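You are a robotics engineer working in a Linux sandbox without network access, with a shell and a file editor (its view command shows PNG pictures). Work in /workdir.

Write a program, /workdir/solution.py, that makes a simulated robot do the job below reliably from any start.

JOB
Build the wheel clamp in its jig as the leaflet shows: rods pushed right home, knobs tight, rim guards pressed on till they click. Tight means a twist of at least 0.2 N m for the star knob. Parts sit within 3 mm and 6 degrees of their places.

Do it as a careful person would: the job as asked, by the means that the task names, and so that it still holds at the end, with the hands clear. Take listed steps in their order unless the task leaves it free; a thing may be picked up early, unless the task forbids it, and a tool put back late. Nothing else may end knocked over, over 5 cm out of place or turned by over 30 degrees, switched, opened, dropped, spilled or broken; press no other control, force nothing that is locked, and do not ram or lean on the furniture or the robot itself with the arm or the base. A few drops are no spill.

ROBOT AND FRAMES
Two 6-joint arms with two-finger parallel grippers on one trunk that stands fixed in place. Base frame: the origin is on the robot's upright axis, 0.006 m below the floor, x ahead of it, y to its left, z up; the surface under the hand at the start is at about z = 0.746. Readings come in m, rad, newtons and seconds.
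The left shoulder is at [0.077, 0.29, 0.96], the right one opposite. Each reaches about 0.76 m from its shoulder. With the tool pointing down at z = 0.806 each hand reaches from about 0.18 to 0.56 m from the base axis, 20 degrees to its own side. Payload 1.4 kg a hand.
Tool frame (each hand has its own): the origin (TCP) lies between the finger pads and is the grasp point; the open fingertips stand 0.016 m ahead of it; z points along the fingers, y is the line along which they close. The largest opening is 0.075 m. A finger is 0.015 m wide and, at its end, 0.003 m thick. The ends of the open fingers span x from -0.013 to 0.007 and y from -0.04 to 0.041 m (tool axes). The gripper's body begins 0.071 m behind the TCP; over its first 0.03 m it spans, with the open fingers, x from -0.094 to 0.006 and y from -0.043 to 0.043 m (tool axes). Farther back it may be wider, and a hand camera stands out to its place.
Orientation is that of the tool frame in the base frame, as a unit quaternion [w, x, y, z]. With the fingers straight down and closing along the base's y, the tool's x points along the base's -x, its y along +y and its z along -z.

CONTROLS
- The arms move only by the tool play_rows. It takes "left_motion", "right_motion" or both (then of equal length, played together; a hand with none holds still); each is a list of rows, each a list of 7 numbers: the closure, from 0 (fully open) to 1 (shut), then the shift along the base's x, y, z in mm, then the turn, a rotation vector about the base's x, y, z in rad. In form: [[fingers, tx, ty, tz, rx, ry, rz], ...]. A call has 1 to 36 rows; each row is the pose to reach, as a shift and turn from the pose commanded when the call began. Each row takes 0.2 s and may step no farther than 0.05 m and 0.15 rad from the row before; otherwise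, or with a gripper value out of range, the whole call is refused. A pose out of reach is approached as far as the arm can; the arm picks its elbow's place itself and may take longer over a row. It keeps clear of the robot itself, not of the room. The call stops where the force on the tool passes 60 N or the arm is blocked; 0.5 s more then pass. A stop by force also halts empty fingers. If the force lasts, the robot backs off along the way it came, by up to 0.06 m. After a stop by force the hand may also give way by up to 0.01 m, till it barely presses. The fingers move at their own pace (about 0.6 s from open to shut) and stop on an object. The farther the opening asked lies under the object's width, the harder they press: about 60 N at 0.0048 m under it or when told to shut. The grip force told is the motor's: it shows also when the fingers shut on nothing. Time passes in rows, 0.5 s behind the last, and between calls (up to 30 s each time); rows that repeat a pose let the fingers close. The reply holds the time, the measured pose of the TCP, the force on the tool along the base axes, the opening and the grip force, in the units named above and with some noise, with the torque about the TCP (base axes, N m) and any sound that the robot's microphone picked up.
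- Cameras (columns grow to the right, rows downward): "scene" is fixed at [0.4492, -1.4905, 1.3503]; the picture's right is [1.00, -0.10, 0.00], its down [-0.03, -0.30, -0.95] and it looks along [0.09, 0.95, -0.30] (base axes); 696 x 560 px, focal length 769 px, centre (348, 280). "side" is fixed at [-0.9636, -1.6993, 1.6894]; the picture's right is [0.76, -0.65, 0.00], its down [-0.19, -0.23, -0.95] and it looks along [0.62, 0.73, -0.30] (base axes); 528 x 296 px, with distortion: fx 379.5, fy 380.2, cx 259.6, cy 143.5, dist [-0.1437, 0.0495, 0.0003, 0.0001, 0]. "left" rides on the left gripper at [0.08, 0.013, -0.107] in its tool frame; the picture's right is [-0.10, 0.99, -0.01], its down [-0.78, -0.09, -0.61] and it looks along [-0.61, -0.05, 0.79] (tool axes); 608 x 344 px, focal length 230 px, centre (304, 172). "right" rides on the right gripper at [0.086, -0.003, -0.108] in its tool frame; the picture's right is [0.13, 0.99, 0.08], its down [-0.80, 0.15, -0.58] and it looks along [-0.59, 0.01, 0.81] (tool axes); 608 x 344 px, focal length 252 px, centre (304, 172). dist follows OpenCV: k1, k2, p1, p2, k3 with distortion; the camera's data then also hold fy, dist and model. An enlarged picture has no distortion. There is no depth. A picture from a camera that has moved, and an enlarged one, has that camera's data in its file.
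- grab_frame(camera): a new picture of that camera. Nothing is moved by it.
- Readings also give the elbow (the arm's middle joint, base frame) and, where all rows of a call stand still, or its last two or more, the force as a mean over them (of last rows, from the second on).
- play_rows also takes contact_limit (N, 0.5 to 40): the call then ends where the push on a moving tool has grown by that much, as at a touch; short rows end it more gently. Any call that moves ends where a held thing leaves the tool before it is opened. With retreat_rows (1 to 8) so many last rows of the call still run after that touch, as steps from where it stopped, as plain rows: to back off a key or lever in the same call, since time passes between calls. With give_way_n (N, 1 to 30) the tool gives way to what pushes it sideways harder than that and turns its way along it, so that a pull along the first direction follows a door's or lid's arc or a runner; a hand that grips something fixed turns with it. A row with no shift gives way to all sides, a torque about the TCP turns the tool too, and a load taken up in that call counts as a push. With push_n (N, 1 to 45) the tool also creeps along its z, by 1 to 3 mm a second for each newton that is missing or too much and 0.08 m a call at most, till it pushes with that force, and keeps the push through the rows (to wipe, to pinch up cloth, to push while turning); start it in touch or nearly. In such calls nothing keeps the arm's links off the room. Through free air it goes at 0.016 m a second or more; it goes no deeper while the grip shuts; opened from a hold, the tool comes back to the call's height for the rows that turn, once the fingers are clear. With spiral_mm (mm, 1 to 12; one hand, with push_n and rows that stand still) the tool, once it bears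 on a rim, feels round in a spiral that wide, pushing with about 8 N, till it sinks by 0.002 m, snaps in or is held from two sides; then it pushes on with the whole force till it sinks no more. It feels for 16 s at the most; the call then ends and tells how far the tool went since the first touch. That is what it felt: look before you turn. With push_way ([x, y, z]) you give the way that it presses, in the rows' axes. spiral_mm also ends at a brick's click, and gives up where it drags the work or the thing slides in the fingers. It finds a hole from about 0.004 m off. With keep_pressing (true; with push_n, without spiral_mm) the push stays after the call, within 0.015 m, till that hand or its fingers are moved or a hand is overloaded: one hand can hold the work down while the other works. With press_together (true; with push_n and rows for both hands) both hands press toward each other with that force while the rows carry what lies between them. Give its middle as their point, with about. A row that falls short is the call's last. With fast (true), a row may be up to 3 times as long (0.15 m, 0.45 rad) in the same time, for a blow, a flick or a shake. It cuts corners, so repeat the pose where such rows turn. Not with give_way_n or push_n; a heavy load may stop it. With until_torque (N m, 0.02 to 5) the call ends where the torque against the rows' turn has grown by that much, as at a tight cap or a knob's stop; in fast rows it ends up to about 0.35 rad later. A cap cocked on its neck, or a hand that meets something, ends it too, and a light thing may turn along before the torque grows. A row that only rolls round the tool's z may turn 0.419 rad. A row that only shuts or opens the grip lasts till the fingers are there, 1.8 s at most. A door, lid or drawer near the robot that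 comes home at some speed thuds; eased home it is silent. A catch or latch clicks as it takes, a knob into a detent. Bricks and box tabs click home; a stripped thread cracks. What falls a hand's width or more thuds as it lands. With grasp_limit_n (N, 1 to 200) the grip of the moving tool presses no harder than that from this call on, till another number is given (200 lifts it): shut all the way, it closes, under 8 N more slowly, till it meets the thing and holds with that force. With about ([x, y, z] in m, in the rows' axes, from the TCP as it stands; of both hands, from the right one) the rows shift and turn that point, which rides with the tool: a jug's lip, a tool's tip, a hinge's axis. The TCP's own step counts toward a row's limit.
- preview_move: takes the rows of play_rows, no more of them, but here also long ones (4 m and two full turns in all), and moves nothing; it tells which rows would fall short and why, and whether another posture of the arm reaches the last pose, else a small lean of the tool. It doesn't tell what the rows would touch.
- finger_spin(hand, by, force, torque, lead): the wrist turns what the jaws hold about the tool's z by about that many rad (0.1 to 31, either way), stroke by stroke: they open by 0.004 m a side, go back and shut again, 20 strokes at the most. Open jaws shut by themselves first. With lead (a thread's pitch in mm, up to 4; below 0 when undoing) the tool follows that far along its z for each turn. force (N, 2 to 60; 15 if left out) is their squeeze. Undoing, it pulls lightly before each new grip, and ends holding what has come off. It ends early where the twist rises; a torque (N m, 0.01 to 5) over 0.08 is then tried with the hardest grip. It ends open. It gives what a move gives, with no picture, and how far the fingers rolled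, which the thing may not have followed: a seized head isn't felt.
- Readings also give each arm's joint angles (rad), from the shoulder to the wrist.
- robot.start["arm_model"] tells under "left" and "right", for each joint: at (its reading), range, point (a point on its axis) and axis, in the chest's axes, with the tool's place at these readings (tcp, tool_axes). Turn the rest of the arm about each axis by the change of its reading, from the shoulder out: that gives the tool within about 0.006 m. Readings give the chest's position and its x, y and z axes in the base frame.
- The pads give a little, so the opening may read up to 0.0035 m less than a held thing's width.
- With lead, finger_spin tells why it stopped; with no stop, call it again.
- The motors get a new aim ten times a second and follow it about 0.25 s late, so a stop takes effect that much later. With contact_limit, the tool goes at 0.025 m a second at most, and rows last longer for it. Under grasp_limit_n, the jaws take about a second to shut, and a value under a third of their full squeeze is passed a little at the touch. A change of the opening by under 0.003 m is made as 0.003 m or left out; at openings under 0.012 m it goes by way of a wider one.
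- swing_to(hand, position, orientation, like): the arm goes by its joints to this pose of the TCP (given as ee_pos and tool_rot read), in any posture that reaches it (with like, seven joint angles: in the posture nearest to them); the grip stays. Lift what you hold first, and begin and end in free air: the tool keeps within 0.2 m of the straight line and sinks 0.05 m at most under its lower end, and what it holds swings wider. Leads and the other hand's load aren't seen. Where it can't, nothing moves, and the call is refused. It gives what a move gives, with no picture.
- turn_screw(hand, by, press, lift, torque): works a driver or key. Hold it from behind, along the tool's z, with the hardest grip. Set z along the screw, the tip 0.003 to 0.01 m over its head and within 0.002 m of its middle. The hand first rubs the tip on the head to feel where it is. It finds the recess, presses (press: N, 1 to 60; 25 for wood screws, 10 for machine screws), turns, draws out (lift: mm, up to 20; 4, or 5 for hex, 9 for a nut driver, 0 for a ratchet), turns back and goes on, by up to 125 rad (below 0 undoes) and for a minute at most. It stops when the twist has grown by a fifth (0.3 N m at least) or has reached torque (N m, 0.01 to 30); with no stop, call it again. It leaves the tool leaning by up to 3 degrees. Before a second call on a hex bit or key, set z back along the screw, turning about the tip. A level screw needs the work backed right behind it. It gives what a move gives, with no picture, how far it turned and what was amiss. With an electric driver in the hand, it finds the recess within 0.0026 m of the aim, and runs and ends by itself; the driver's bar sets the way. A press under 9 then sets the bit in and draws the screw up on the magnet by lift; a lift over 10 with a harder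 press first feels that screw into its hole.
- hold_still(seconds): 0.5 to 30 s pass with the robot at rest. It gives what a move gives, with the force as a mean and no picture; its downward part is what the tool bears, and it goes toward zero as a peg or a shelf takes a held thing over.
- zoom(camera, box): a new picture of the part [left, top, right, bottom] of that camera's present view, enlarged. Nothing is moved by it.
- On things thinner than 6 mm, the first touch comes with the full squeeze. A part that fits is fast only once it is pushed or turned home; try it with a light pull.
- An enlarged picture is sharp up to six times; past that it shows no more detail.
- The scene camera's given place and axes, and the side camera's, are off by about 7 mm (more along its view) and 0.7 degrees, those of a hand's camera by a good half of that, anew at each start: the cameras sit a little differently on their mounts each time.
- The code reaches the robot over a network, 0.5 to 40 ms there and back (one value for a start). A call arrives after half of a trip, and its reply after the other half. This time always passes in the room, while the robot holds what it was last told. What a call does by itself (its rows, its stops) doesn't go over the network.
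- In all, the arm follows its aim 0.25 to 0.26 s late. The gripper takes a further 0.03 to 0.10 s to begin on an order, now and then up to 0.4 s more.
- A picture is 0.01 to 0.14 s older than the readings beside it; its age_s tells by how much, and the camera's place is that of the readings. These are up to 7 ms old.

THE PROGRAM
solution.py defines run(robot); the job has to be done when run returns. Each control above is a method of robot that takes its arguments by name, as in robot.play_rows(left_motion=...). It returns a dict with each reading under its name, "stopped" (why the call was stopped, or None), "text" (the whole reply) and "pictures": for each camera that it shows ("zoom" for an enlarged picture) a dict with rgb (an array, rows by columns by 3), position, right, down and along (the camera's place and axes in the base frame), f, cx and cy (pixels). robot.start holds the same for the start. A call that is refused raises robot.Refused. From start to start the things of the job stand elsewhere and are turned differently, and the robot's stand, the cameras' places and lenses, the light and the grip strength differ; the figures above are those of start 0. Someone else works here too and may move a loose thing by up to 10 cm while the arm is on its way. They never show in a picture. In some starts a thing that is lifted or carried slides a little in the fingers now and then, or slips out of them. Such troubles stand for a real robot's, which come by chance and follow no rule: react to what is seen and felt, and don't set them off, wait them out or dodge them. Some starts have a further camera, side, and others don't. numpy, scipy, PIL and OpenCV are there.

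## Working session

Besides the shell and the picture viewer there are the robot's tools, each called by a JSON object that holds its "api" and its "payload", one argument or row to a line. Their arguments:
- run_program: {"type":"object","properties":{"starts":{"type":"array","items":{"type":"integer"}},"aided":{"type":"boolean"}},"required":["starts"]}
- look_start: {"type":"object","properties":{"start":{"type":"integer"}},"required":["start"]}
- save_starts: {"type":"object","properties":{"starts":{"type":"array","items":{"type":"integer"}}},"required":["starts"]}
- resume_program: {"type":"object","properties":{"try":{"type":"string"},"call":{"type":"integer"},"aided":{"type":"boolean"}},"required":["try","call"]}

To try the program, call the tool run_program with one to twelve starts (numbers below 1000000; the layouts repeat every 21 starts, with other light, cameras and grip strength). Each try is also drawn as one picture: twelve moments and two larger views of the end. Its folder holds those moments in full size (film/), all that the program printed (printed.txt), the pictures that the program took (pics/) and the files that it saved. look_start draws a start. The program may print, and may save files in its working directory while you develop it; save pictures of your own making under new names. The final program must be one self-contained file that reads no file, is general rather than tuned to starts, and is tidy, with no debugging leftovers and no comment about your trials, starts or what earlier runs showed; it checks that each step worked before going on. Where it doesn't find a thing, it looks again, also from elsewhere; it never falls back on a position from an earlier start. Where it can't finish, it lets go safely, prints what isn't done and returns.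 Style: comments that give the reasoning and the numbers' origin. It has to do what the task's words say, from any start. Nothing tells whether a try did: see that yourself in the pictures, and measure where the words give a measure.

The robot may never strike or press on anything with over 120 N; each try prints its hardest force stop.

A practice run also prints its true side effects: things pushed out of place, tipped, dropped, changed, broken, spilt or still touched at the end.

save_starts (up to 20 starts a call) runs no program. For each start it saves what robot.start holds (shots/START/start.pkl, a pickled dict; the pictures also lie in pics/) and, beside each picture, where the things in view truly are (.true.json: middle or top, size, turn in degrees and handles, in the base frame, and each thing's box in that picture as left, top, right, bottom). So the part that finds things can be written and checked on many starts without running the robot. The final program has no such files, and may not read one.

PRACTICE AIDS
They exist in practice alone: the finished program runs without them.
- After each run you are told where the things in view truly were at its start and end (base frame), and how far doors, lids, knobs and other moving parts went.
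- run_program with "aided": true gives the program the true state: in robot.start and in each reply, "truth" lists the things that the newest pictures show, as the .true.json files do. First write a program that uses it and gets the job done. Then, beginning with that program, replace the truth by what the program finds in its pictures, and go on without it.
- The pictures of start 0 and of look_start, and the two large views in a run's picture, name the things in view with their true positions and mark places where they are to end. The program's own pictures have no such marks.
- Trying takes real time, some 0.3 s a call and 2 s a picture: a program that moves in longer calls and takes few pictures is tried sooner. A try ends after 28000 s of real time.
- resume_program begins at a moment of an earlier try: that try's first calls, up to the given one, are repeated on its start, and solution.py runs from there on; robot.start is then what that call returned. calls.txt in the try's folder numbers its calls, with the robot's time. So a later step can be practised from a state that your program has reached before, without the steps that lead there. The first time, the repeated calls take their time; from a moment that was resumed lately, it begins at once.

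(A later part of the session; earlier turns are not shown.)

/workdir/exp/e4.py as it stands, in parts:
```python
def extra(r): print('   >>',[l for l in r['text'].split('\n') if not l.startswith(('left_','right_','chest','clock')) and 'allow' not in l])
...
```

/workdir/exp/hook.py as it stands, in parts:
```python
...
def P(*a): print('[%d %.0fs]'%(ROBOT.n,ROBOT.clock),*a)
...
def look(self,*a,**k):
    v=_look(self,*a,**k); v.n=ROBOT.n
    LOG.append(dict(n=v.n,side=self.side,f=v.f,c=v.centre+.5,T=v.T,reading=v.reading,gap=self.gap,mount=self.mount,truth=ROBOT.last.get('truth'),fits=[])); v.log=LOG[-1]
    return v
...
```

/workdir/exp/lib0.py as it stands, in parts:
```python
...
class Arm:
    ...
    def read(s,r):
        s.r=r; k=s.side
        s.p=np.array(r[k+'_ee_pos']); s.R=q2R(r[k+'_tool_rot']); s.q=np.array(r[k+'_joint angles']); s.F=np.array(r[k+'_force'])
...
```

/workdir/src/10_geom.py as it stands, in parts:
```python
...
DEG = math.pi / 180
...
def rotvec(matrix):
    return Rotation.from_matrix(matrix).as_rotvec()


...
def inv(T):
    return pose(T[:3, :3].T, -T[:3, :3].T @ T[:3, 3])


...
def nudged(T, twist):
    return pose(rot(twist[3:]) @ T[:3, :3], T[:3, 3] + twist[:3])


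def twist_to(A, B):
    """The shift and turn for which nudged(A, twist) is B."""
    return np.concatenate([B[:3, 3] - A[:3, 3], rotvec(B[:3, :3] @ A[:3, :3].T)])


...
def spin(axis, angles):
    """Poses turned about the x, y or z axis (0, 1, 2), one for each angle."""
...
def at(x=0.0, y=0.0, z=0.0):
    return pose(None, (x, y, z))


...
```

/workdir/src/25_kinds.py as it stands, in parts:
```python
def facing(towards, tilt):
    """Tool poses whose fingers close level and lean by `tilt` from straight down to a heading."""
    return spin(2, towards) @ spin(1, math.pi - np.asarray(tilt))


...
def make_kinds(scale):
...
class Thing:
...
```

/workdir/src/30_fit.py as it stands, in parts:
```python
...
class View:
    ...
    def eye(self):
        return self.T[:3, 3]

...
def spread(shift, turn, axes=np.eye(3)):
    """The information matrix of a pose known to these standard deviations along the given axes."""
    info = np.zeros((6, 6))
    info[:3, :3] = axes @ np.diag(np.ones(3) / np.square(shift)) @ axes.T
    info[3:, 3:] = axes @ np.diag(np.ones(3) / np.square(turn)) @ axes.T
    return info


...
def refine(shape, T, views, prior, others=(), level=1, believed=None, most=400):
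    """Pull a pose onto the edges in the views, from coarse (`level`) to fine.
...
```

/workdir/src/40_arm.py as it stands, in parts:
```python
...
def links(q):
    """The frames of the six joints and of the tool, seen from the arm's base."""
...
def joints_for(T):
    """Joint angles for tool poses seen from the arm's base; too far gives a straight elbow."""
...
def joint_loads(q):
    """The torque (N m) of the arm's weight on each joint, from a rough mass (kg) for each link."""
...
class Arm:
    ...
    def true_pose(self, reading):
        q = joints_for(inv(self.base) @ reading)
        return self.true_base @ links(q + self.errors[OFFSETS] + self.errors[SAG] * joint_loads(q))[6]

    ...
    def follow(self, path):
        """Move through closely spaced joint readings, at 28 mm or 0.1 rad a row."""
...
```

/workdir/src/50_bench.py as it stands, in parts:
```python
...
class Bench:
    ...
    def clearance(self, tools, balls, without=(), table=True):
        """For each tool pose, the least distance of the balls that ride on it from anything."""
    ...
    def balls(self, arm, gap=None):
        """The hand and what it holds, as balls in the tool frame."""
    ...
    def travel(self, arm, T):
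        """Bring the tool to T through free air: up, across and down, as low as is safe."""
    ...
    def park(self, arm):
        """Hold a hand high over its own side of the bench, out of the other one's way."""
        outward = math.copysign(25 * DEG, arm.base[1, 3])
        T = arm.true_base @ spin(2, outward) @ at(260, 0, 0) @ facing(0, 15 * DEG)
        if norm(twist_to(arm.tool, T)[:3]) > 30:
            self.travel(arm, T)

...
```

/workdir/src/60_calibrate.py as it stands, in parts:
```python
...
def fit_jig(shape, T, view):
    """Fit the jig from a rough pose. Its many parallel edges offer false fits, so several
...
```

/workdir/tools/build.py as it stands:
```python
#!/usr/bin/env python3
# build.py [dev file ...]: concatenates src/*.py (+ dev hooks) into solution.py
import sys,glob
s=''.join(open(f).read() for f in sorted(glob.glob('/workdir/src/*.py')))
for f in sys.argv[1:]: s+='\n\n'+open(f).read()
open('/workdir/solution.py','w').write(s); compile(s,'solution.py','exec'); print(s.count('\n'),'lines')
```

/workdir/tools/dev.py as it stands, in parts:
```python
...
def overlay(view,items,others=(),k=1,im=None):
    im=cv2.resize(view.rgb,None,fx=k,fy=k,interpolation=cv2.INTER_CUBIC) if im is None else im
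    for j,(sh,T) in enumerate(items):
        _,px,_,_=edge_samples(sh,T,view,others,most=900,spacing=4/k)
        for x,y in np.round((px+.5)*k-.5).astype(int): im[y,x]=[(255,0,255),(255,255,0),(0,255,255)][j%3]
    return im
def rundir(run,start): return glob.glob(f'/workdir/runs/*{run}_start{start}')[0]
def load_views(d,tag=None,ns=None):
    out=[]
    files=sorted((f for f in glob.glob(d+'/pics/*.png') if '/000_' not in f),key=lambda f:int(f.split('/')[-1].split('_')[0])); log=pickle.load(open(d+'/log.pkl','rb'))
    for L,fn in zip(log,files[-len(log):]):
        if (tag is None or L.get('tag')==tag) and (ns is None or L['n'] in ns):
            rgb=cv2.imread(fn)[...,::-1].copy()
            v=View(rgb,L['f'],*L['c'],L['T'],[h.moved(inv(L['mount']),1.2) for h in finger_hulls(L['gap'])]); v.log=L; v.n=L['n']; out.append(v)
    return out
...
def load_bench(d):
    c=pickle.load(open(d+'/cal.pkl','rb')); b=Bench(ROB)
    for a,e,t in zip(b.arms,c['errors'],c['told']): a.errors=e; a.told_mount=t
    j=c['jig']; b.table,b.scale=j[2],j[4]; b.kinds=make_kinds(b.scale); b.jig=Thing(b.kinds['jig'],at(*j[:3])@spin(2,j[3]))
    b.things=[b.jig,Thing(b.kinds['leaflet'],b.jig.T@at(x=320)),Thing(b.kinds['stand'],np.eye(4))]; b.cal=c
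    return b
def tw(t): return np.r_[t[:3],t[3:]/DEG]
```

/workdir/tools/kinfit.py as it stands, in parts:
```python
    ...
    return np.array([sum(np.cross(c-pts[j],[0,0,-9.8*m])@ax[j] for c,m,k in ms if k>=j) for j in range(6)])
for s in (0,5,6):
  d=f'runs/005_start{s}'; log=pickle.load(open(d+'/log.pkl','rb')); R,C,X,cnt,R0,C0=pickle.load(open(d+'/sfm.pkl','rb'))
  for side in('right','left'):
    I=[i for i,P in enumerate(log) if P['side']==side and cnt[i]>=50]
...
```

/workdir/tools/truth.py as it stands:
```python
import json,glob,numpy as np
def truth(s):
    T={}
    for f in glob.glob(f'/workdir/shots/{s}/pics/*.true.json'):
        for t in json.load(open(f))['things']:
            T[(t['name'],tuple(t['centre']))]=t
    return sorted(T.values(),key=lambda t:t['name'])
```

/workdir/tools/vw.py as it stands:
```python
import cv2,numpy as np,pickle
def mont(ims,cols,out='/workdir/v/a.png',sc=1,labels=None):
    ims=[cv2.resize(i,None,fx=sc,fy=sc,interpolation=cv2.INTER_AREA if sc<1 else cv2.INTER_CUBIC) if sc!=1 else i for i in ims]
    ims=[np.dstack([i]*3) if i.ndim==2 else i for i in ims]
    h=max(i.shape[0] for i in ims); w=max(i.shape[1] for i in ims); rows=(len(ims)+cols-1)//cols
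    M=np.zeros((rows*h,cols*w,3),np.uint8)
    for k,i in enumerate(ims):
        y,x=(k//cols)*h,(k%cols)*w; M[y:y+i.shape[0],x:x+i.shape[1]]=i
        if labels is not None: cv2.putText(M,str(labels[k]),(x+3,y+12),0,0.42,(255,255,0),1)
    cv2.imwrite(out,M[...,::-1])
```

```bash
cd /workdir; tools/pr 012 6 100 200 | head -30; tools/pr 012 16 100 200 | grep -v lag
```

```text
[2 3s] right q [-0.44 -0.12  2.    0.99  0.    0.  ] ik-q [-0.15 -0.01 -0.06] lag [-0.26  0.38  0.69] creep [0. 0. 0.]
[4 7s] left q [ 0.44 -0.12  2.    0.99 -0.   -0.  ] ik-q [ 0.01 -0.05  0.02] lag [-0.86  0.52  0.19] creep [-0.1  0.   0. ]
[7 13s] right q [0.84 0.92 0.63 1.31 0.29 0.8 ] ik-q [-0.06  0.15 -0.08] lag [0.32 0.45 1.76] creep [0.  0.  0.1]
[12 22s] right q [ 0.36  0.63  1.58  0.29 -0.56 -1.94] ik-q [-0.   -0.13  0.34] lag [ 0.14 -0.56 -2.52] creep [0. 0. 0.]
[15 26s] right q [ 0.87  0.5   1.82  0.02  0.37 -1.  ] ik-q [-0.04  0.03  0.08] lag [-0.46  0.69  1.28] creep [0. 0. 0.]
[18 31s] right q [ 1.08  1.08  0.73  0.92  0.79 -0.3 ] ik-q [-0.08  0.02  0.03] lag [0.77 0.64 0.12] creep [0.  0.1 0.2]
[21 36s] right q [ 0.64  0.86  1.07  0.55 -0.06 -0.16] ik-q [ 0.02  0.01 -0.11] lag [ 0.59 -1.44  1.85] creep [0. 0. 0.]
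[24 40s] right q [ 0.28  1.05  0.73  0.91 -0.72  0.26] ik-q [ 0.13 -0.44  0.33] lag [ 1.21 -0.63 -0.68] creep [0. 0. 0.]
[27 44s] right q [ 0.48  0.5   1.76  0.07 -0.28  0.95] ik-q [0.01 0.09 0.  ] lag [-0.8  -0.61 -2.1 ] creep [ 0.   0.  -0.1]
[30 48s] right q [0.76 0.93 0.69 1.03 0.25 1.89] ik-q [ 0.    0.01 -0.01] lag [0.82 0.46 1.18] creep [-0.1  0.  -0.3]
[33 52s] right q [0.96 0.66 1.46 0.37 0.62 1.89] ik-q [-0.01  0.06 -0.03] lag [ 0.4   0.57 -2.4 ] creep [-0.3 -0.3 -0.6]
[36 60s] right q [-0.43 -0.13  2.    0.99  0.03 -0.04] ik-q [ 0.05 -0.06  0.09] lag [ 0.73 -0.78 -0.43] creep [0. 0. 0.]
[39 64s] left q [-0.42  0.71  1.02  1.04 -0.15 -0.39] ik-q [-0.11  0.12 -0.12] lag [-1.05  0.25  0.7 ] creep [0. 0. 0.]
[43 70s] left q [-0.72  0.74  1.14  1.09 -0.66 -1.88] ik-q [ 0.11 -0.16  0.17] lag [ 0.01 -0.97  0.98] creep [0. 0. 0.]
[46 75s] left q [-0.46  0.17  2.22  0.05 -0.26 -1.55] ik-q [-0.01  0.   -0.09] lag [-0.18  0.68 -1.2 ] creep [0. 0. 0.]
[49 80s] left q [ 0.1   0.47  1.72  0.52  0.68 -0.51] ik-q [-0.08 -0.03  0.08] lag [0.4  0.87 0.92] creep [0.1 0.  0. ]
[52 84s] left q [-0.34  0.98  0.82  0.97 -0.04 -0.11] ik-q [-0.08  0.13  0.  ] lag [ 0.38 -0.93  1.02] creep [0. 0. 0.]
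[55 88s] left q [-0.8   0.61  1.52  0.71 -0.76  0.23] ik-q [-0.01 -0.11  0.06] lag [ 0.66 -0.64 -1.71] creep [0. 0. 0.]
[58 92s] left q [-0.53  0.18  2.24  0.03 -0.28  0.98] ik-q [ 0.06 -0.01  0.05] lag [-1.62  0.82 -1.05] creep [0. 0. 0.]
[61 98s] left q [0.15 0.97 0.78 1.38 0.82 1.38] ik-q [ 0.06 -0.1   0.09] lag [-0.22  0.47  0.84] creep [0. 0. 0.]
[64 103s] left q [-0.06  0.21  2.19  0.12  0.44  1.7 ] ik-q [0.01 0.02 0.07] lag [-0.74 -0.29 -0.97] creep [0. 0. 0.]
[67 111s] left q [ 0.44 -0.13  1.97  1.15  0.   -0.03] ik-q [-0.04 -0.06 -0.01] lag [ 0.47 -0.15 -0.29] creep [-0.1  0.1 -0.1]
[67 111s] jig [615.4  114.53 736.15] 0.8853631109386425 scale 1.0149
[67 111s] right off [-0.51 -0.25  0.3   0.46 -1.68  2.55] sag [0.03 0.03 0.21 0.35] base [ 6.25  1.98 -3.63] cam [-1.42  0.43  4.17  0.14  0.11 -0.23] 0.80
   res 9 [0.66 1.13 0.56 0.09 0.24 0.16]
[67 111s] left off [-0.18  0.55  1.93 -8.94 -0.01  1.52] sag [0.02 0.03 0.43 0.86] base [-19.02   6.14  11.83] cam [ 1.75 -0.91 -5.77  0.47 -0.18 -0.05] 0.75
   res 9 [3.77 2.61 1.44 0.14 0.16 0.29]
[69 114s] right q [-0.95  0.31  1.75  1.07  0.03 -0.04] ik-q [-0.08  0.08 -0.12] lag [0.07 0.25 0.62] creep [0. 0. 0.]
[72 117s] right q [-0.34  0.31  1.75  1.07  0.03 -0.04] ik-q [ 0.03 -0.12  0.16] lag [ 0.49  0.2  -0.8 ] creep [-0.1  0.   0.1]
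[75 120s] right q [ 0.36  0.31  1.74  1.07  0.03 -0.04] ik-q [-0.04 -0.03 -0.01] lag [ 0.33  0.41 -0.62] creep [0.2 0.1 0. ]
[66 121s] jig [514.42 -60.16 730.19] -4.160289560138038 scale 1.0006
[66 121s] right off [ 0.64 -0.22  0.45 -1.36  3.09 -1.77] sag [0.02 0.03 0.4  0.22] base [-5.    2.07  3.22] cam [ -2.78   3.97 -10.27  -0.36   0.24  -0.23] 0.80
   res 9 [0.46 0.83 0.31 0.14 0.18 0.13]
[66 121s] left off [-0.2   0.73 -0.2   1.14 -0.84  1.94] sag [0.02 0.02 0.34 0.2 ] base [ 4.59 -3.33  3.89] cam [-2.39 -2.59 -0.95  0.22  0.24 -0.11] 0.83
   res 9 [0.99 0.76 0.51 0.12 0.21 0.11]
[133 207s] end; cpu 10
```

```bash
cd /workdir && cat > /tmp/a.py <<'E'
import sys; sys.path.insert(0,'/workdir/tools')
from dev import *
D=[rundir('011',s) for s in (1,2,11,13,18)]+[rundir('012',s) for s in (6,16)]
names=['off','sag','base','cam','tool']
def run(sp,show=False):
  tot=[]
  for d in D:
    b=load_bench(d)
    for a,S in zip(b.arms,b.cal['sight']):
        S=[x for x in S if '012' in d or joints_for(inv(a.base)@x[0])[2]>0.75]
        r,seen,W=map(np.array,zip(*S)); q=joints_for(inv(a.base)@r); g=joint_loads(q)
        def pred(x):
            e=x*sp; T=nudged(a.base,e[12:18])@links(q+e[:6]+(e[6:12]+np.array([0,.035,.03,.4,.4,0])*DEG)*g+e[30:36]*np.tanh(g/0.15))[6]@nudged(np.eye(4),e[24:30])@nudged(np.eye(4),e[18:24])@a.mount
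            ex=np.linalg.inv(T)@b.jig.T
            return np.hstack([ex[:,:3,3]-b.scale*seen[:,:3,3],rotvec(ex[:,:3,:3]@seen[:,:3,:3].transpose(0,2,1))])
        f=lambda x: np.r_[x,np.einsum('nij,nj->ni',W,pred(x)).ravel()]
        o=least_squares(f,np.zeros(36)); ev=2*o.cost+np.linalg.slogdet(o.jac.T@o.jac)[1]; tot.append(ev); e=o.x*sp
        if show: print(d[-8:],a.side[0],'%.0f'%ev,'off',(e[:6]/DEG).round(1),'base',e[12:15].round(0),'tool',tw(e[24:30]).round(1),'play',(e[33:36]/DEG).round(1),'rms %.2f'%np.sqrt((pred(o.x)[:,:3]**2).mean()))
  return np.round(tot).astype(int),int(sum(tot))
def S(off=(1,1,1,4,4,4),base=20,tt=0,tr=0,play=0,sag=1): return np.r_[np.array(off)*DEG,sag*np.array([0,.03,.03,.25,.5,0])*DEG,[base]*3,[.1*DEG]*3,[.3]*3,[.3*DEG]*3,[tt]*3,[tr*DEG]*3,0,0,0,[play*DEG]*3]
for n,sp in dict(now=S(),tt=S(tt=15),ttb=S(tt=15,base=5),tr=S(tr=3),trs=S(tr=3,off=[.5]*6,base=5),both=S(tt=15,tr=3),play=S(tt=15,play=.3)).items(): print(n,*run(sp))
run(S(tt=15,tr=3,base=8),True)
E
time python3 /tmp/a.py
```

```text
now [ 96 125 115 105 103 168 104 101  99 115 120 495 117 150] 2011
tt [114 144 133 123 120 184 123 120 117 133 131 461 133 163] 2198
ttb [108 136 127 117 118 184 119 115 111 127 124 461 125 157] 2130
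tr [108 137 127 117 114 180 116 113 111 126 132 494 129 162] 2167
trs [162 157 148 137 153 328 167 108 126 128 137 817 155 153] 2877
both [123 153 142 133 129 192 132 130 127 142 140 470 142 173] 2328
play [116 146 134 124 121 186 126 122 118 125 131 453 136 163] 2200
1_start1 r 119 off [ 0.8 -0.3  0.1 -2.3  3.6 -1.5] base [-7.  2. -2.] tool [-0.3 -0.6  0.1  0.   0.  -0.8] play [0. 0. 0.] rms 0.52
1_start1 l 147 off [ 0.  -0.3  0.5 -1.7 -0.3 -3. ] base [ 0. -2. -1.] tool [-0.1 -1.2 -0.9  0.   0.  -1.6] play [0. 0. 0.] rms 0.65
1_start2 r 138 off [-0.1 -0.5  0.7  1.6 -0.7 -2.8] base [5. 1. 5.] tool [-0.2 -1.   0.5  0.   0.  -1.5] play [0. 0. 0.] rms 0.66
1_start2 l 128 off [ 0.  -0.1 -0.3  3.2 -1.2  0.8] base [ 7. -3.  3.] tool [-0.2  0.3 -0.9  0.   0.1  0.4] play [0. 0. 0.] rms 0.60
_start11 r 126 off [ 0.4 -0.2 -0.3  3.3  1.5  1.8] base [11. -4.  4.] tool [-0.2  1.  -1.1  0.1  0.   1. ] play [0. 0. 0.] rms 0.58
_start11 l 190 off [ 0.   0.3  0.4  2.3  1.9 -5.7] base [10.  8.  7.] tool [-0.2 -2.6 -1.8  0.   0.  -3.1] play [0. 0. 0.] rms 0.86
_start13 r 128 off [ 0.6 -0.3  0.6 -3.7  1.3  2.1] base [-9. -5.  4.] tool [-0.1  0.9  0.2 -0.   0.   1.2] play [0. 0. 0.] rms 0.61
_start13 l 125 off [ 0.3 -0.3  0.3  0.8 -0.7  1.7] base [ 6. -7. -0.] tool [-0.1  0.7 -0.4 -0.   0.   0.9] play [0. 0. 0.] rms 0.39
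_start18 r 122 off [ 0.3 -0.6  0.1  1.8  2.6  0.6] base [ 4.  5. -0.] tool [-0.   0.1 -0.  -0.   0.   0.3] play [0. 0. 0.] rms 0.67
_start18 l 138 off [ 0.1 -0.3 -0.  -1.5  1.9  0.2] base [-4.  7.  2.] tool [-0.   0.1 -0.7  0.1  0.   0.1] play [0. 0. 0.] rms 0.72
2_start6 r 136 off [-0.5  0.1  0.1  0.4 -1.7  1.7] base [ 5.  1. -3.] tool [-1.2  1.   0.3  0.1  0.1  0.9] play [0. 0. 0.] rms 0.70
2_start6 l 467 off [ 0.  -0.5  2.6 -8.9  0.   1. ] base [-14.   2.   5.] tool [-1.5  2.3 -6.9  0.1  0.1  0.5] play [0. 0. 0.] rms 2.50
_start16 r 137 off [ 0.7 -0.4  0.5 -1.2  3.1 -1.1] base [-4.  2.  1.] tool [-0.5 -0.3 -1.6  0.   0.1 -0.6] play [0. 0. 0.] rms 0.57
_start16 l 168 off [-0.2  0.3 -0.3  1.4 -0.9  1.3] base [ 5. -4.  1.] tool [-0.9  0.2 -1.4 -0.1  0.1  0.7] play [0. 0. 0.] rms 0.77
real	0m9.690s
user	0m9.800s
sys	0m0.052s
```

```bash
cd /workdir && cat > /tmp/b.py <<'E'
import sys; sys.path.insert(0,'/workdir/tools')
from dev import *
for d in (rundir('012',6),rundir('011',6)):
  b=load_bench(d); a=b.arms[1]
  for r,seen,w in b.cal['sight'][1]:
    m=seen.copy(); m[:3,3]*=b.scale; T=b.jig.T@inv(m)@inv(a.mount); q=joints_for(inv(a.base)@r)
    print(q,'tcp',tw(twist_to(r,T)).round(1),'dq',((joints_for(inv(a.true_base)@T)-q)/DEG).round(1),'res',tw(twist_to(a.true_pose(r),T)).round(1))
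E
python3 /tmp/b.py
```

```text
[-0.42  0.71  1.01  1.05 -0.15 -0.38] tcp [ 4.9 -4.2  4.4 -1.6 -5.4 -1.3] dq [-0.1  0.6  2.2 -8.5 -0.2  1.3] res [-0.5  1.2  0.8  0.2  0.   0.3]
[-0.72  0.74  1.14  1.09 -0.66 -1.87] tcp [-6.3 -9.6  4.9 -3.1 -4.  -1.1] dq [-0.4 -0.1  3.3 -8.8 -0.1  1. ] res [-3.6  2.1  1.4  0.3 -0.2  0.3]
[-0.47  0.18  2.22  0.06 -0.27 -1.56] tcp [-8.1 -3.4 16.9 -1.6 -5.5 -1.4] dq [-0.6  0.8  2.3 -9.  -0.3  1.4] res [-0.5 -2.  -0.4  0.1 -0.3 -0.1]
[ 0.1   0.47  1.72  0.52  0.67 -0.52] tcp [-3.2  7.2  5.3  1.7 -6.8 -1.3] dq [-0.3  0.3  2.2 -8.4 -0.5  1.7] res [-1.3 -0.8  1.8  0.2 -0.1 -0.2]
[-0.34  0.98  0.83  0.96 -0.03 -0.12] tcp [13.9  1.2  0.6 -1.4 -5.5 -0.9] dq [ 0.6  3.8 -3.2 -6.2  0.1  1.6] res [ 8.9  4.3 -2.  -0.   0.2  0.6]
[-0.8   0.62  1.52  0.71 -0.76  0.23] tcp [-8.9 -9.1  1.1 -3.4 -3.6 -1.1] dq [-0.5  0.8  2.1 -8.4 -0.1  0.9] res [-2.1 -0.7 -0.1  0.2 -0.1  0.2]
[-0.54  0.18  2.24  0.04 -0.29  0.98] tcp [-7.6 -5.9 15.1 -2.  -5.1 -1.5] dq [-0.8  0.9  2.  -8.5 -0.2  1.2] res [-1.2 -3.4 -0.5  0.  -0.  -0.1]
[0.15 0.96 0.81 1.35 0.81 1.37] tcp [13.1 10.7 -5.1  1.5 -6.8 -1. ] dq [-0.2  3.2 -2.1 -7.2 -0.4  1.2] res [ 5.8  1.  -2.  -0.   0.3  0.2]
[-0.06  0.21  2.18  0.12  0.45  1.69] tcp [-3.4  4.6 17.1  0.6 -6.5 -1. ] dq [-0.2  0.7  2.2 -8.8 -0.3  1.5] res [-0.2  0.4 -0.8  0.  -0.   0.1]
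[-0.34  0.84  0.69  1.29 -0.02 -0.08] tcp [16.8 -1.4  1.1 -1.4 -5.2 -1.3] dq [ 0.5  3.4 -1.1 -7.6  0.3  1.8] res [ 4.4  3.4 -0.7 -0.   0.6  0.3]
[-0.49  0.09  2.29  0.06 -0.27 -1.55] tcp [-7.8 -2.5 18.5 -1.4 -5.6 -1.4] dq [ -0.5   1.3   3.2 -10.5  -0.4   1.6] res [ 1.  -2.4 -0.3  0.1 -0.3 -0.1]
[ 0.09  0.47  1.7   0.56  0.66 -0.53] tcp [-3.7  5.3  6.8  1.9 -7.  -1.3] dq [-0.5  0.1  3.5 -9.8 -0.8  1.6] res [-1.3 -2.4  3.6  0.5 -0.2 -0.1]
[-0.85  1.02  0.74  1.37 -0.84 -0.19] tcp [ -6.3 -10.1  -7.3  -3.6  -3.3  -1.1] dq [ -0.3  -0.2   5.6 -11.3   0.    1.3] res [-2.9  1.3 -0.3  0.  -0.2  0.1]
[-0.35  0.96  0.86  0.97 -0.04 -0.11] tcp [11.7 -0.6  1.  -1.2 -5.6 -1.2] dq [ 0.3  2.5  0.4 -8.8 -0.2  1.6] res [ 5.1  2.2 -0.7  0.1  0.1  0.4]
[-0.54  0.28  1.87  0.48 -0.27  0.98] tcp [-5.5 -6.6 11.4 -2.1 -4.9 -1.5] dq [-0.6  0.5  3.5 -9.6 -0.1  1.2] res [-3.6 -2.4  0.8 -0.   0.3 -0.1]
[0.16 0.95 0.82 1.37 0.81 1.39] tcp [10.7  9.8 -4.5  1.5 -7.  -1. ] dq [ -0.1   1.5   2.5 -10.2  -0.3   1.3] res [ 2.4  0.  -0.7 -0.  -0.   0.2]
[-0.06  0.21  2.18  0.13  0.45  1.69] tcp [-4.7  4.4 16.6  0.6 -6.7 -1.2] dq [ -0.1   1.3   3.6 -10.8  -0.    1.7] res [ 0.2 -0.1 -2.4 -0.1 -0.  -0.1]
[-0.61  0.78  1.14  0.99 -0.63 -1.76] tcp [-4.9 -7.1  6.6 -2.4 -4.4 -1.3] dq [ -0.4  -0.2   4.7 -10.2  -0.2   1.3] res [-4.2  1.2  3.2  0.3 -0.2  0.1]
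```

```bash
cd /workdir && rm -f v/a.png; cat > /tmp/b.py <<'E'
import sys; sys.path.insert(0,'/workdir/tools')
from dev import *
d=rundir('012',6); b=load_bench(d); a=b.arms[1]; V=load_views(d); ims=[]; L=[]
for k,(r,seen,w) in enumerate(b.cal['sight'][1]):
    v=[v for v in V if np.allclose(v.log['reading'],r,atol=1e-9)][0]; m=seen.copy(); m[:3,3]*=b.scale
    f=refine(b.jig.shape,v.T@m,[v],spread(15,3*DEG),level=0); print(k,'%.2f'%f.score,np.sqrt(np.diag(np.linalg.inv(f.info)))[:3])
    if k in(1,4,7,5): ims.append(overlay(v,[(b.jig.shape,v.T@m)])[::-1,::-1]); L.append(k)
mont(ims,2,labels=L)
E
python3 /tmp/b.py
```

```text
0 0.49 [0.44 0.16 0.4 ]
1 0.57 [0.36 0.25 0.26]
2 0.49 [0.41 0.11 0.22]
3 0.54 [0.41 0.25 0.35]
4 0.59 [0.16 0.07 0.11]
5 0.54 [0.41 0.11 0.22]
6 0.53 [0.55 0.29 0.39]
7 0.64 [0.19 0.34 0.18]
8 0.58 [0.36 0.47 0.38]
```

View /workdir/v/a.png

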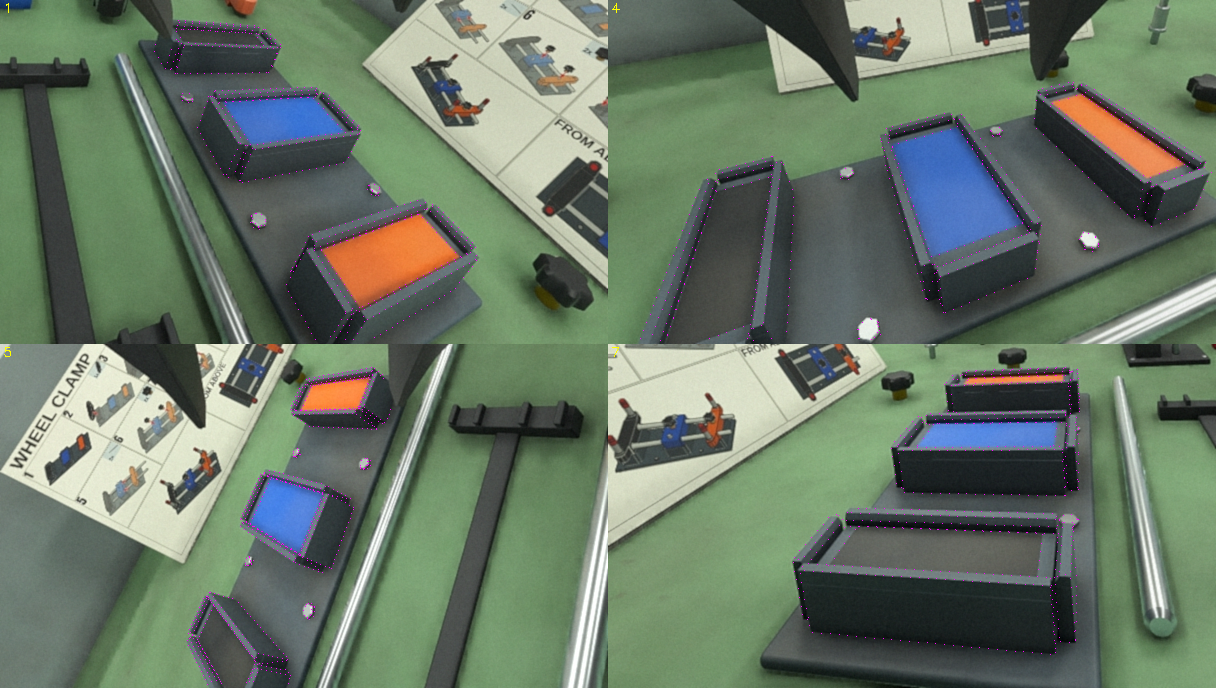

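```bash
cd /workdir && cat > /tmp/b.py <<'E'
import sys; sys.path.insert(0,'/workdir/tools')
from dev import *
from truth import truth
for d,s in [(rundir('011',s),s) for s in (1,2,3,4,8,11,13,18)]+[(rundir('012',s),s) for s in (6,16)]:
    b=load_bench(d); print(s,'%.4f'%b.scale,[round(t['size'][2]/.316,4) for t in truth(s) if t['name']=='guide rod'][:1],[round(t['size'][1]/.176,4) for t in truth(s) if t['name']=='end bracket'])
b=load_bench(rundir('012',6)); a=b.arms[1]
r,seen,W=map(np.array,zip(*b.cal['sight'][1])); q=joints_for(inv(a.base)@r); g=joint_loads(q)
def fit(extra):
    sp=np.r_[np.array([2,2,2,6,6,6])*DEG,np.array([0,.03,.03,.25,.5,0])*DEG,[30]*3,[.1*DEG]*3,[.3]*3,[.3*DEG]*3,np.zeros(14)]
    for k,v in extra.items(): sp[k]=v
    def pred(x):
        e=x*sp; T=nudged(a.base,e[12:18])@links(q*(1+e[24:30])+e[:6]+(e[6:12]+np.array([0,.035,.03,.4,.4,0])*DEG)*g+e[32:38]*np.tanh(g/0.15))[6]@nudged(np.eye(4),e[18:24])@a.mount
        ex=np.linalg.inv(T)@b.jig.T
        return np.hstack([ex[:,:3,3]-(b.scale+e[30])*seen[:,:3,3]*[1,1,1+e[31]],rotvec(ex[:,:3,:3]@seen[:,:3,:3].transpose(0,2,1))])
    o=least_squares(lambda x: np.r_[x,np.einsum('nij,nj->ni',W,pred(x)).ravel()],np.zeros(38)); e=o.x*sp
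    print(list(extra),'cost %.0f rms %.2f'%(2*o.cost,np.sqrt((pred(o.x)[:,:3]**2).mean())),(100*e[list(extra)]).round(1),e[:6]/DEG,e[12:15])
fit({}); fit({30:.05}); fit({31:.05}); fit({k:.03 for k in range(24,30)}); fit({15:.03,16:.03}); fit({7:.02,8:.02,9:.05}); fit({18:10,19:10,20:10,21:.05,22:.05,23:.05})
E
python3 /tmp/b.py
```

```text
1 1.0741 [1.0759] [1.0795]
2 1.0001 [1.0032] [1.0057]
3 1.0427 [1.0443] [1.0511]
4 1.0459 [1.0475] [1.0511]
8 1.0318 [1.0348] [1.0398]
11 1.0219 [1.0222] [1.0284]
13 1.0016 [1.0032] [1.0057]
18 1.0329 [1.0316] [1.0341]
6 1.0149 [1.0222] [1.0227]
16 1.0006 [1.0] [1.0057]
[] cost 409 rms 2.61 [] [ 0.01  0.81  2.51 -9.67  0.03  2.1 ] [-18.64   4.6   14.75]
[30] cost 359 rms 2.42 [-1.7] [ 0.07 -0.81  2.85 -8.77  0.04  2.16] [-12.99   2.02   5.56]
[31] cost 389 rms 2.52 [-0.9] [ 0.06  0.01  2.74 -9.26  0.04  2.12] [-15.76   3.07  10.87]
[24, 25, 26, 27, 28, 29] cost 357 rms 2.46 [ 0.8  3.6  2.2  0.4 -0.3  0. ] [ 0.16 -1.68 -0.6  -7.51  0.09  2.18] [-17.28   4.2    4.02]
[15, 16] cost 408 rms 2.60 [0.2 0.6] [ 0.02  0.59  2.51 -9.68  0.03  2.11] [-18.67   4.54  15.28]
[7, 8, 9] cost 404 rms 2.60 [-0.  -0.7  0.1] [ 0.    0.65  4.35 -9.48  0.06  2.13] [-19.16   4.9   13.8 ]
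[18, 19, 20, 21, 22, 23] cost 356 rms 2.50 [-140.8  203.5 -666.     0.3    0.2    0.3] [ 0.04 -0.5   2.78 -9.04  0.01  1.39] [-13.87   2.24   5.54]
```

```bash
cd /workdir && cat > /tmp/b.py <<'E'
import sys; sys.path.insert(0,'/workdir/tools')
from dev import *
D=[rundir('011',s) for s in (1,2,3,4,8,11,13,18)]+[rundir('012',s) for s in (6,16)]
def jac(q):
    F=links(q); return np.stack([np.cross(F[j][:,:3,ax],F[6][:,:3,3]-F[j][:,:3,3]) for j,ax in enumerate((2,1,1,1,0,2))],-1)
B=[load_bench(d) for d in D]
def run(k,lam,w=(1,1,1,0,0,0),base=20,prox=1,show=False,play=0,sagm=(0,.035,.03,.4,.4,0)):
  tot=[]
  for b,d in zip(B,D):
    pre=[]
    for a,S in zip(b.arms,b.cal['sight']):
        r,seen,W=map(np.array,zip(*S)); q=joints_for(inv(a.base)@r); g=joint_loads(q); J=jac(q); JW=(J*w).transpose(0,2,1)
        pre.append((a,q,g,seen,W,np.eye(6)-k*JW@np.linalg.inv(J@JW+lam**2*np.eye(3))@J,a.mount))
    sp=np.r_[np.array([prox]*3+[4,4,4])*DEG,np.array([0,.03,.03,.25,.5,0])*DEG,[base]*3,[.1*DEG]*3,[.3]*3,[.3*DEG]*3]
    def pred(x):
        out=[]; jig=nudged(b.jig.T,np.r_[x[48:51]*10,0,0,x[51]*.02])
        for (a,q,g,seen,W,N,mount),e in zip(pre,x[:48].reshape(2,24)*sp):
            T=nudged(a.base,e[12:18])@links(q+N@e[:6]+(e[6:12]+np.array(sagm)*DEG)*g)[6]@nudged(np.eye(4),e[18:24])@mount
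            ex=np.linalg.inv(T)@jig
            out.append(np.hstack([ex[:,:3,3]-(b.scale+x[52]*.02)*seen[:,:3,3],rotvec(ex[:,:3,:3]@seen[:,:3,:3].transpose(0,2,1))]))
        return out
    o=least_squares(lambda x: np.concatenate([x]+[np.einsum('nij,nj->ni',p[4],m).ravel() for p,m in zip(pre,pred(x))]),np.zeros(53),max_nfev=4,method='trf',x_scale=30)
    ev=2*o.cost+np.linalg.slogdet(o.jac.T@o.jac)[1]; tot.append(ev)
    if show:
        for e,m in zip(o.x[:48].reshape(2,24)*sp,pred(o.x)): print(d[-8:],'%.4f'%(b.scale+o.x[52]*.02),'off',(e[:6]/DEG).round(1),'base',e[12:15].round(0),'sag',e[7:11]/DEG,'rms %.2f'%np.sqrt((m[:,:3]**2).mean()))
  print(k,lam,w,base,prox,np.round(tot).astype(int),int(sum(tot)))
if __name__=='__main__':
  run(0,50)
  for lam in (30,60,100): run(1,lam); run(1,lam,base=3); run(.7,lam,base=3); run(1,lam,(1,)*6,base=3)
E
time python3 /tmp/b.py
```

```text
0 50 (1, 1, 1, 0, 0, 0) 20 1 [236 232 460 403 359 339 217 247 608 273] 3373
1 30 (1, 1, 1, 0, 0, 0) 20 1 [ 544  541  873  989 1108 1349  565  719 2349  655] 9691
1 30 (1, 1, 1, 0, 0, 0) 3 1 [ 532  532  864  981 1109 1354  561  708 2346  643] 9630
0.7 30 (1, 1, 1, 0, 0, 0) 3 1 [ 338  328  704  624  634  838  329  437 1464  404] 6099
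1 30 (1, 1, 1, 1, 1, 1) 3 1 [ 600  634  897 1045 1320 1493  616  717 2697  647] 10665
1 60 (1, 1, 1, 0, 0, 0) 20 1 [ 504  491  688  893  916 1182  494  673 1950  607] 8399
1 60 (1, 1, 1, 0, 0, 0) 3 1 [ 492  480  679  886  922 1182  491  663 1948  595] 8338
0.7 60 (1, 1, 1, 0, 0, 0) 3 1 [ 324  309  597  584  566  763  301  416 1278  390] 5529
1 60 (1, 1, 1, 1, 1, 1) 3 1 [ 580  613  886 1021 1291 1453  597  712 2594  634] 10381
1 100 (1, 1, 1, 0, 0, 0) 20 1 [ 464  430  510  771  699 1007  401  598 1420  541] 6840
1 100 (1, 1, 1, 0, 0, 0) 3 1 [ 452  417  508  769  714 1002  401  590 1435  530] 6817
0.7 100 (1, 1, 1, 0, 0, 0) 3 1 [ 309  290  487  539  496  680  271  388 1042  372] 4874
1 100 (1, 1, 1, 1, 1, 1) 3 1 [ 534  571  828  957 1194 1357  550  692 2346  593] 9622
real	0m9.839s
user	0m18.777s
sys	0m0.060s
```

```bash
cd /workdir && sed -e 's/for s in (0,5,6)/for s in (6,)/' -e "s/for side in('right','left')/for side in('left',)/" tools/kinfit.py > /tmp/k.py && cat >> /tmp/k.py <<'E'
    for k in np.argsort([q[2] for q in Q]): print(I[k],Q[k],(log[I[k]]['p']*1e3).round(),r[k,:3].round(1))
E
python3 /tmp/k.py
```

```text
6 left 38
  tool      pos 7.86 rot 1.59 sc -0.040 G [-0.34  3.3   0.63] off [0. 0. 0. 0. 0. 0.] tool [-0.84 -0.67  0.71] [-12.95   2.76  -0.68] flex [0. 0. 0. 0.]
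  tool+off  pos 0.97 rot 0.23 sc 0.009 G [-0.7  -1.94 -4.83] off [-4.77  0.02  0.98 -7.43 -0.   -0.66] tool [-0.4   0.26  0.65] [-3.51  1.44  4.33] flex [0. 0. 0. 0.]
  tool+flex pos 5.80 rot 0.21 sc 0.017 G [-0.67 -1.9  -0.15] off [0. 0. 0. 0. 0. 0.] tool [-0.33  0.02  1.37] [-1.48  2.61  5.09] flex [ 0.01 -1.25  1.43  1.14]
  all       pos 1.15 rot 0.14 sc 0.006 G [-0.65 -1.94 -3.26] off [-3.19 -0.78  0.63 -7.52  0.06 -0.66] tool [-0.37  0.11  0.66] [-3.98  1.3   5.53] flex [0.07 0.14 0.2  0.95]
46 [0.14 0.93 0.82 1.07 0.17 0.5 ] [577. 380. 891.] [-10.  -2.   2.]
76 [ 0.2   0.67  0.84  1.4  -0.33 -0.96] [ 509.  371. 1000.] [-5.1 -0.1  2.2]
61 [-0.26  0.92  0.93  1.08 -0.41 -1.06] [549. 140. 872.] [-8.1 -2.5  1.2]
87 [ 0.3   0.62  1.01  1.44 -0.03 -0.48] [439. 432. 977.] [-1.6  0.5  0.1]
67 [-0.89  0.86  1.01  1.45  0.59  1.88] [386.  -6. 883.] [ 1.7 -0.8 -0.8]
75 [-0.03  0.54  1.16  1.19  0.39  0.97] [503. 317. 976.] [ 1.6 -0.2 -0. ]
48 [ 0.18  0.51  1.17  1.39 -0.09 -0.85] [438. 388. 980.] [ 2.2 -0.3  0.4]
66 [-0.22  0.56  1.51  0.43 -0.45 -0.52] [551. 138. 910.] [ 0.9 -0.5 -1.6]
47 [-0.58  0.27  1.53  0.98 -0.14 -0.36] [381.  80. 977.] [ 1.  -0.2 -0.5]
59 [0.09 0.21 1.59 0.94 0.59 0.91] [446. 397. 998.] [ 0.3 -1.  -0.8]
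54 [-0.42  0.36  1.59  1.45 -0.02  0.06] [295. 189. 952.] [-0.5  0.6 -0.1]
68 [-0.01  0.14  1.6   1.08 -0.26 -0.67] [411. 279. 999.] [ 0.5  0.2 -0. ]
51 [-0.39  0.22  1.6   1.35  0.09 -1.24] [366. 233. 979.] [ 0.9 -1.1  0.6]
88 [-0.04  0.39  1.64  1.01  0.05  0.44] [412. 274. 905.] [-0.   1.1 -0.6]
84 [ 0.36  0.18  1.66  1.25 -0.14 -1.16] [350. 426. 969.] [-0.1 -0.   0.5]
82 [-0.55 -0.01  1.66  1.28  0.11  0.52] [ 296.  151. 1018.] [ 1.3 -0.1 -0.2]
80 [-0.72  0.32  1.68  1.14 -0.08  1.7 ] [290.  20. 928.] [ 3.9 -1.2  0.1]
49 [ 0.19  0.4   1.69  0.94 -0.13 -0.8 ] [414. 380. 890.] [-0.5  0.8  0.2]
81 [ 0.12  0.19  1.69  1.29  0.01 -0.42] [329. 354. 963.] [ 0.8 -0.3 -0.6]
69 [ 0.03  0.08  1.72  1.38  0.06 -0.96] [316. 354. 989.] [-0.7  0.3  0.1]
74 [ 0.52  0.06  1.75  1.13 -0.56 -1.21] [364. 412. 988.] [-0.7 -0.1  0.5]
58 [-0.59  0.39  1.75  1.02 -0.03  0.76] [306.  92. 883.] [-0.1  0.5 -0.5]
57 [-0.17  0.32  1.77  1.08  0.01 -0.7 ] [367. 279. 904.] [ 0.  -0.4 -0.5]
56 [ 0.1   0.19  1.78  1.22 -0.03  0.55] [331. 300. 943.] [-0.3  1.5 -0.5]
50 [-0.18  0.15  1.8   0.86 -0.17 -0.45] [402. 229. 945.] [-0.5  0.2 -0.7]
64 [-0.08  0.33  1.81  1.06  0.01 -0.33] [351. 295. 890.] [ 0.4  0.5 -0.7]
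62 [-0.99  0.24  1.85  0.73  0.47  0.93] [304.   8. 914.] [0.7 0.5 0.3]
71 [-0.06  0.31  1.87  0.6   0.67  1.02] [458. 350. 899.] [ 0.6  0.4 -0. ]
65 [-0.1   0.07  1.88  0.61 -0.28 -0.4 ] [439. 233. 965.] [-1.2 -0.  -0.3]
72 [0.17 0.27 1.9  0.28 0.04 0.05] [498. 380. 911.] [ 0.4  0.7 -0.9]
89 [ 0.38  0.3   1.92  0.85 -0.45 -1.4 ] [388. 396. 872.] [-0.1  0.2  1. ]
79 [0.35 0.02 1.94 0.81 0.33 0.7 ] [361. 439. 949.] [-1.6 -1.5  1.4]
63 [-0.26 -0.03  1.96  0.98 -0.06 -0.27] [328. 230. 949.] [-0.2 -0.2 -0.1]
86 [0.15 0.26 2.09 0.23 0.49 0.62] [447. 414. 872.] [ 0.1  0.5 -0.5]
55 [ 0.36 -0.03  2.15  0.45 -0.41 -0.57] [401. 380. 928.] [-1.3  0.   0.9]
45 [ 0.32  0.01  2.15  0.53 -0.21 -0.4 ] [376. 387. 901.] [-0.8 -0.2  0.5]
70 [-0.6  -0.01  2.2   0.68  0.1   0.38] [289. 145. 888.] [ 0.3  0.4 -0.4]
78 [ 0.43 -0.46  2.23  0.71  0.24  0.28] [292. 436. 992.] [0.1 1.  0.7]
```

```bash
cd /workdir && cat >> exp/hook.py <<'E'
def restore(robot,blob):
    c=pickle.loads(zlib.decompress(base64.b64decode(blob))); b=Bench(robot)
    for a,e,t in zip(b.arms,c['errors'],c['told']): a.errors=e; a.told_mount=t
    j=c['jig']; b.table,b.scale=j[2],j[4]; b.kinds=make_kinds(b.scale); b.jig=Thing(b.kinds['jig'],at(*j[:3])@spin(2,j[3]))
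    b.things=[b.jig,Thing(b.kinds['leaflet'],b.jig.T@at(x=320)),Thing(b.kinds['stand'],np.eye(4))]
    return b
E
python3 - <<'E'
import base64,zlib
blob=base64.b64encode(zlib.compress(open('/workdir/runs/012_start6/cal.pkl','rb').read())).decode()
open('/workdir/exp/e7.py','w').write('BLOB=%r\n'%blob+'''
@dev_run
def run(robot):
    b=restore(robot,BLOB); a=b.arms[1]; OUT=[]; b.unseen=65
    b.park(b.arms[0])
    for tilt,z,psi,roll in ((15,885,-14,0),(35,850,-12,0),(22,900,5,-70)):
        R=np.arange(400,720,1.); Ts=np.array([a.base@spin(2,psi*DEG)@at(r,0,z-960)@facing(0,tilt*DEG)@spin(2,-roll*DEG) for r in R])
        q=joints_for(inv(a.base)@Ts); 
        seq=[1.5,1.25,1.1,1.0,.9,.8,.7,.6,.45,.6,.8,1.0,1.25]
        for n,e in enumerate(seq):
            k=np.argmin(np.abs(q[:,2]-e))
            if q[k,3]>1.5 or b.clearance(a.true_pose(Ts[k])[None],b.balls(a))[0]<5: continue
            if n==0: b.travel(a,a.true_pose(Ts[k]))
            else: a.follow(np.linspace(joints_for(inv(a.base)@a.aim),q[k],8))
            v=a.look(b.jig.corners,15); f=fit_jig(b.jig.shape,b.jig.T,v)
            T=b.jig.T@inv(f.T)@v.T@inv(a.mount); d=tw(twist_to(a.tool,T)); M=spin(2,-psi*DEG)[:3,:3]
            P(joints_for(inv(a.base)@a.reading),R[k],'%.2f'%f.score,(M@d[:3]).round(1),(M@d[3:]).round(1),'lag',twist_to(a.aim,a.reading)[:3].round(1))
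            OUT.append((a.reading,T))
    pickle.dump(OUT,open('out.pkl','wb'))
''')
E
python3 tools/build.py exp/hook.py exp/e7.py
```

```text
1253 lines
```

{"api": "run_program", "payload": {
  "starts": [6],
  "aided": true
}}

```text
start 6: the program ran to its end; ended at 69 s after 79 calls; force stops 0; side effects: none; picture: runs/013_start6/film.png
truly, at the start (base frame, m): end bracket middle [0.54, 0.393, 0.756], turned -16.0 degrees; head carriage middle [0.416, 0.374, 0.762], turned -170.0 degrees; sliding bracket middle [0.73, 0.433, 0.762], turned -16.0 degrees; guide rod middle [0.387, 0.071, 0.747], turned -179.0 degrees; guide rod middle [0.514, 0.073, 0.747], turned 180.0 degrees; clamp claw middle [0.713, -0.314, 0.772], turned -150.0 degrees; clamp claw middle [0.441, -0.183, 0.779], turned 71.0 degrees; clamp claw middle [0.772, -0.239, 0.772], turned 0.0 degrees; clamp claw middle [0.55, -0.311, 0.772], turned -13.0 degrees; star knob middle [0.755, -0.068, 0.755], turned 93.0 degrees; star knob middle [0.637, -0.154, 0.755], turned -152.0 degrees; rim guard middle [0.382, -0.226, 0.749], turned -109.0 degrees; rim guard middle [0.428, -0.308, 0.757], turned -65.0 degrees; rim guard middle [0.394, -0.28, 0.749], turned -104.0 degrees; rim guard middle [0.43, -0.474, 0.749], turned 134.0 degrees
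truly, at the end (base frame, m): end bracket middle [0.54, 0.393, 0.756], turned -16.0 degrees; head carriage middle [0.416, 0.374, 0.762], turned -170.0 degrees; sliding bracket middle [0.73, 0.433, 0.762], turned -16.0 degrees; guide rod middle [0.387, 0.071, 0.747], turned -179.0 degrees; guide rod middle [0.514, 0.073, 0.747], turned 180.0 degrees; clamp claw middle [0.713, -0.314, 0.772], turned -150.0 degrees; clamp claw middle [0.441, -0.183, 0.779], turned 71.0 degrees; clamp claw middle [0.772, -0.239, 0.772], turned 0.0 degrees; clamp claw middle [0.55, -0.311, 0.772], turned -13.0 degrees; star knob middle [0.755, -0.068, 0.755], turned 93.0 degrees; star knob middle [0.637, -0.154, 0.755], turned -152.0 degrees; rim guard middle [0.382, -0.226, 0.749], turned -109.0 degrees; rim guard middle [0.428, -0.308, 0.757], turned -65.0 degrees; rim guard middle [0.394, -0.28, 0.749], turned -104.0 degrees; rim guard middle [0.43, -0.474, 0.749], turned 134.0 degrees
```

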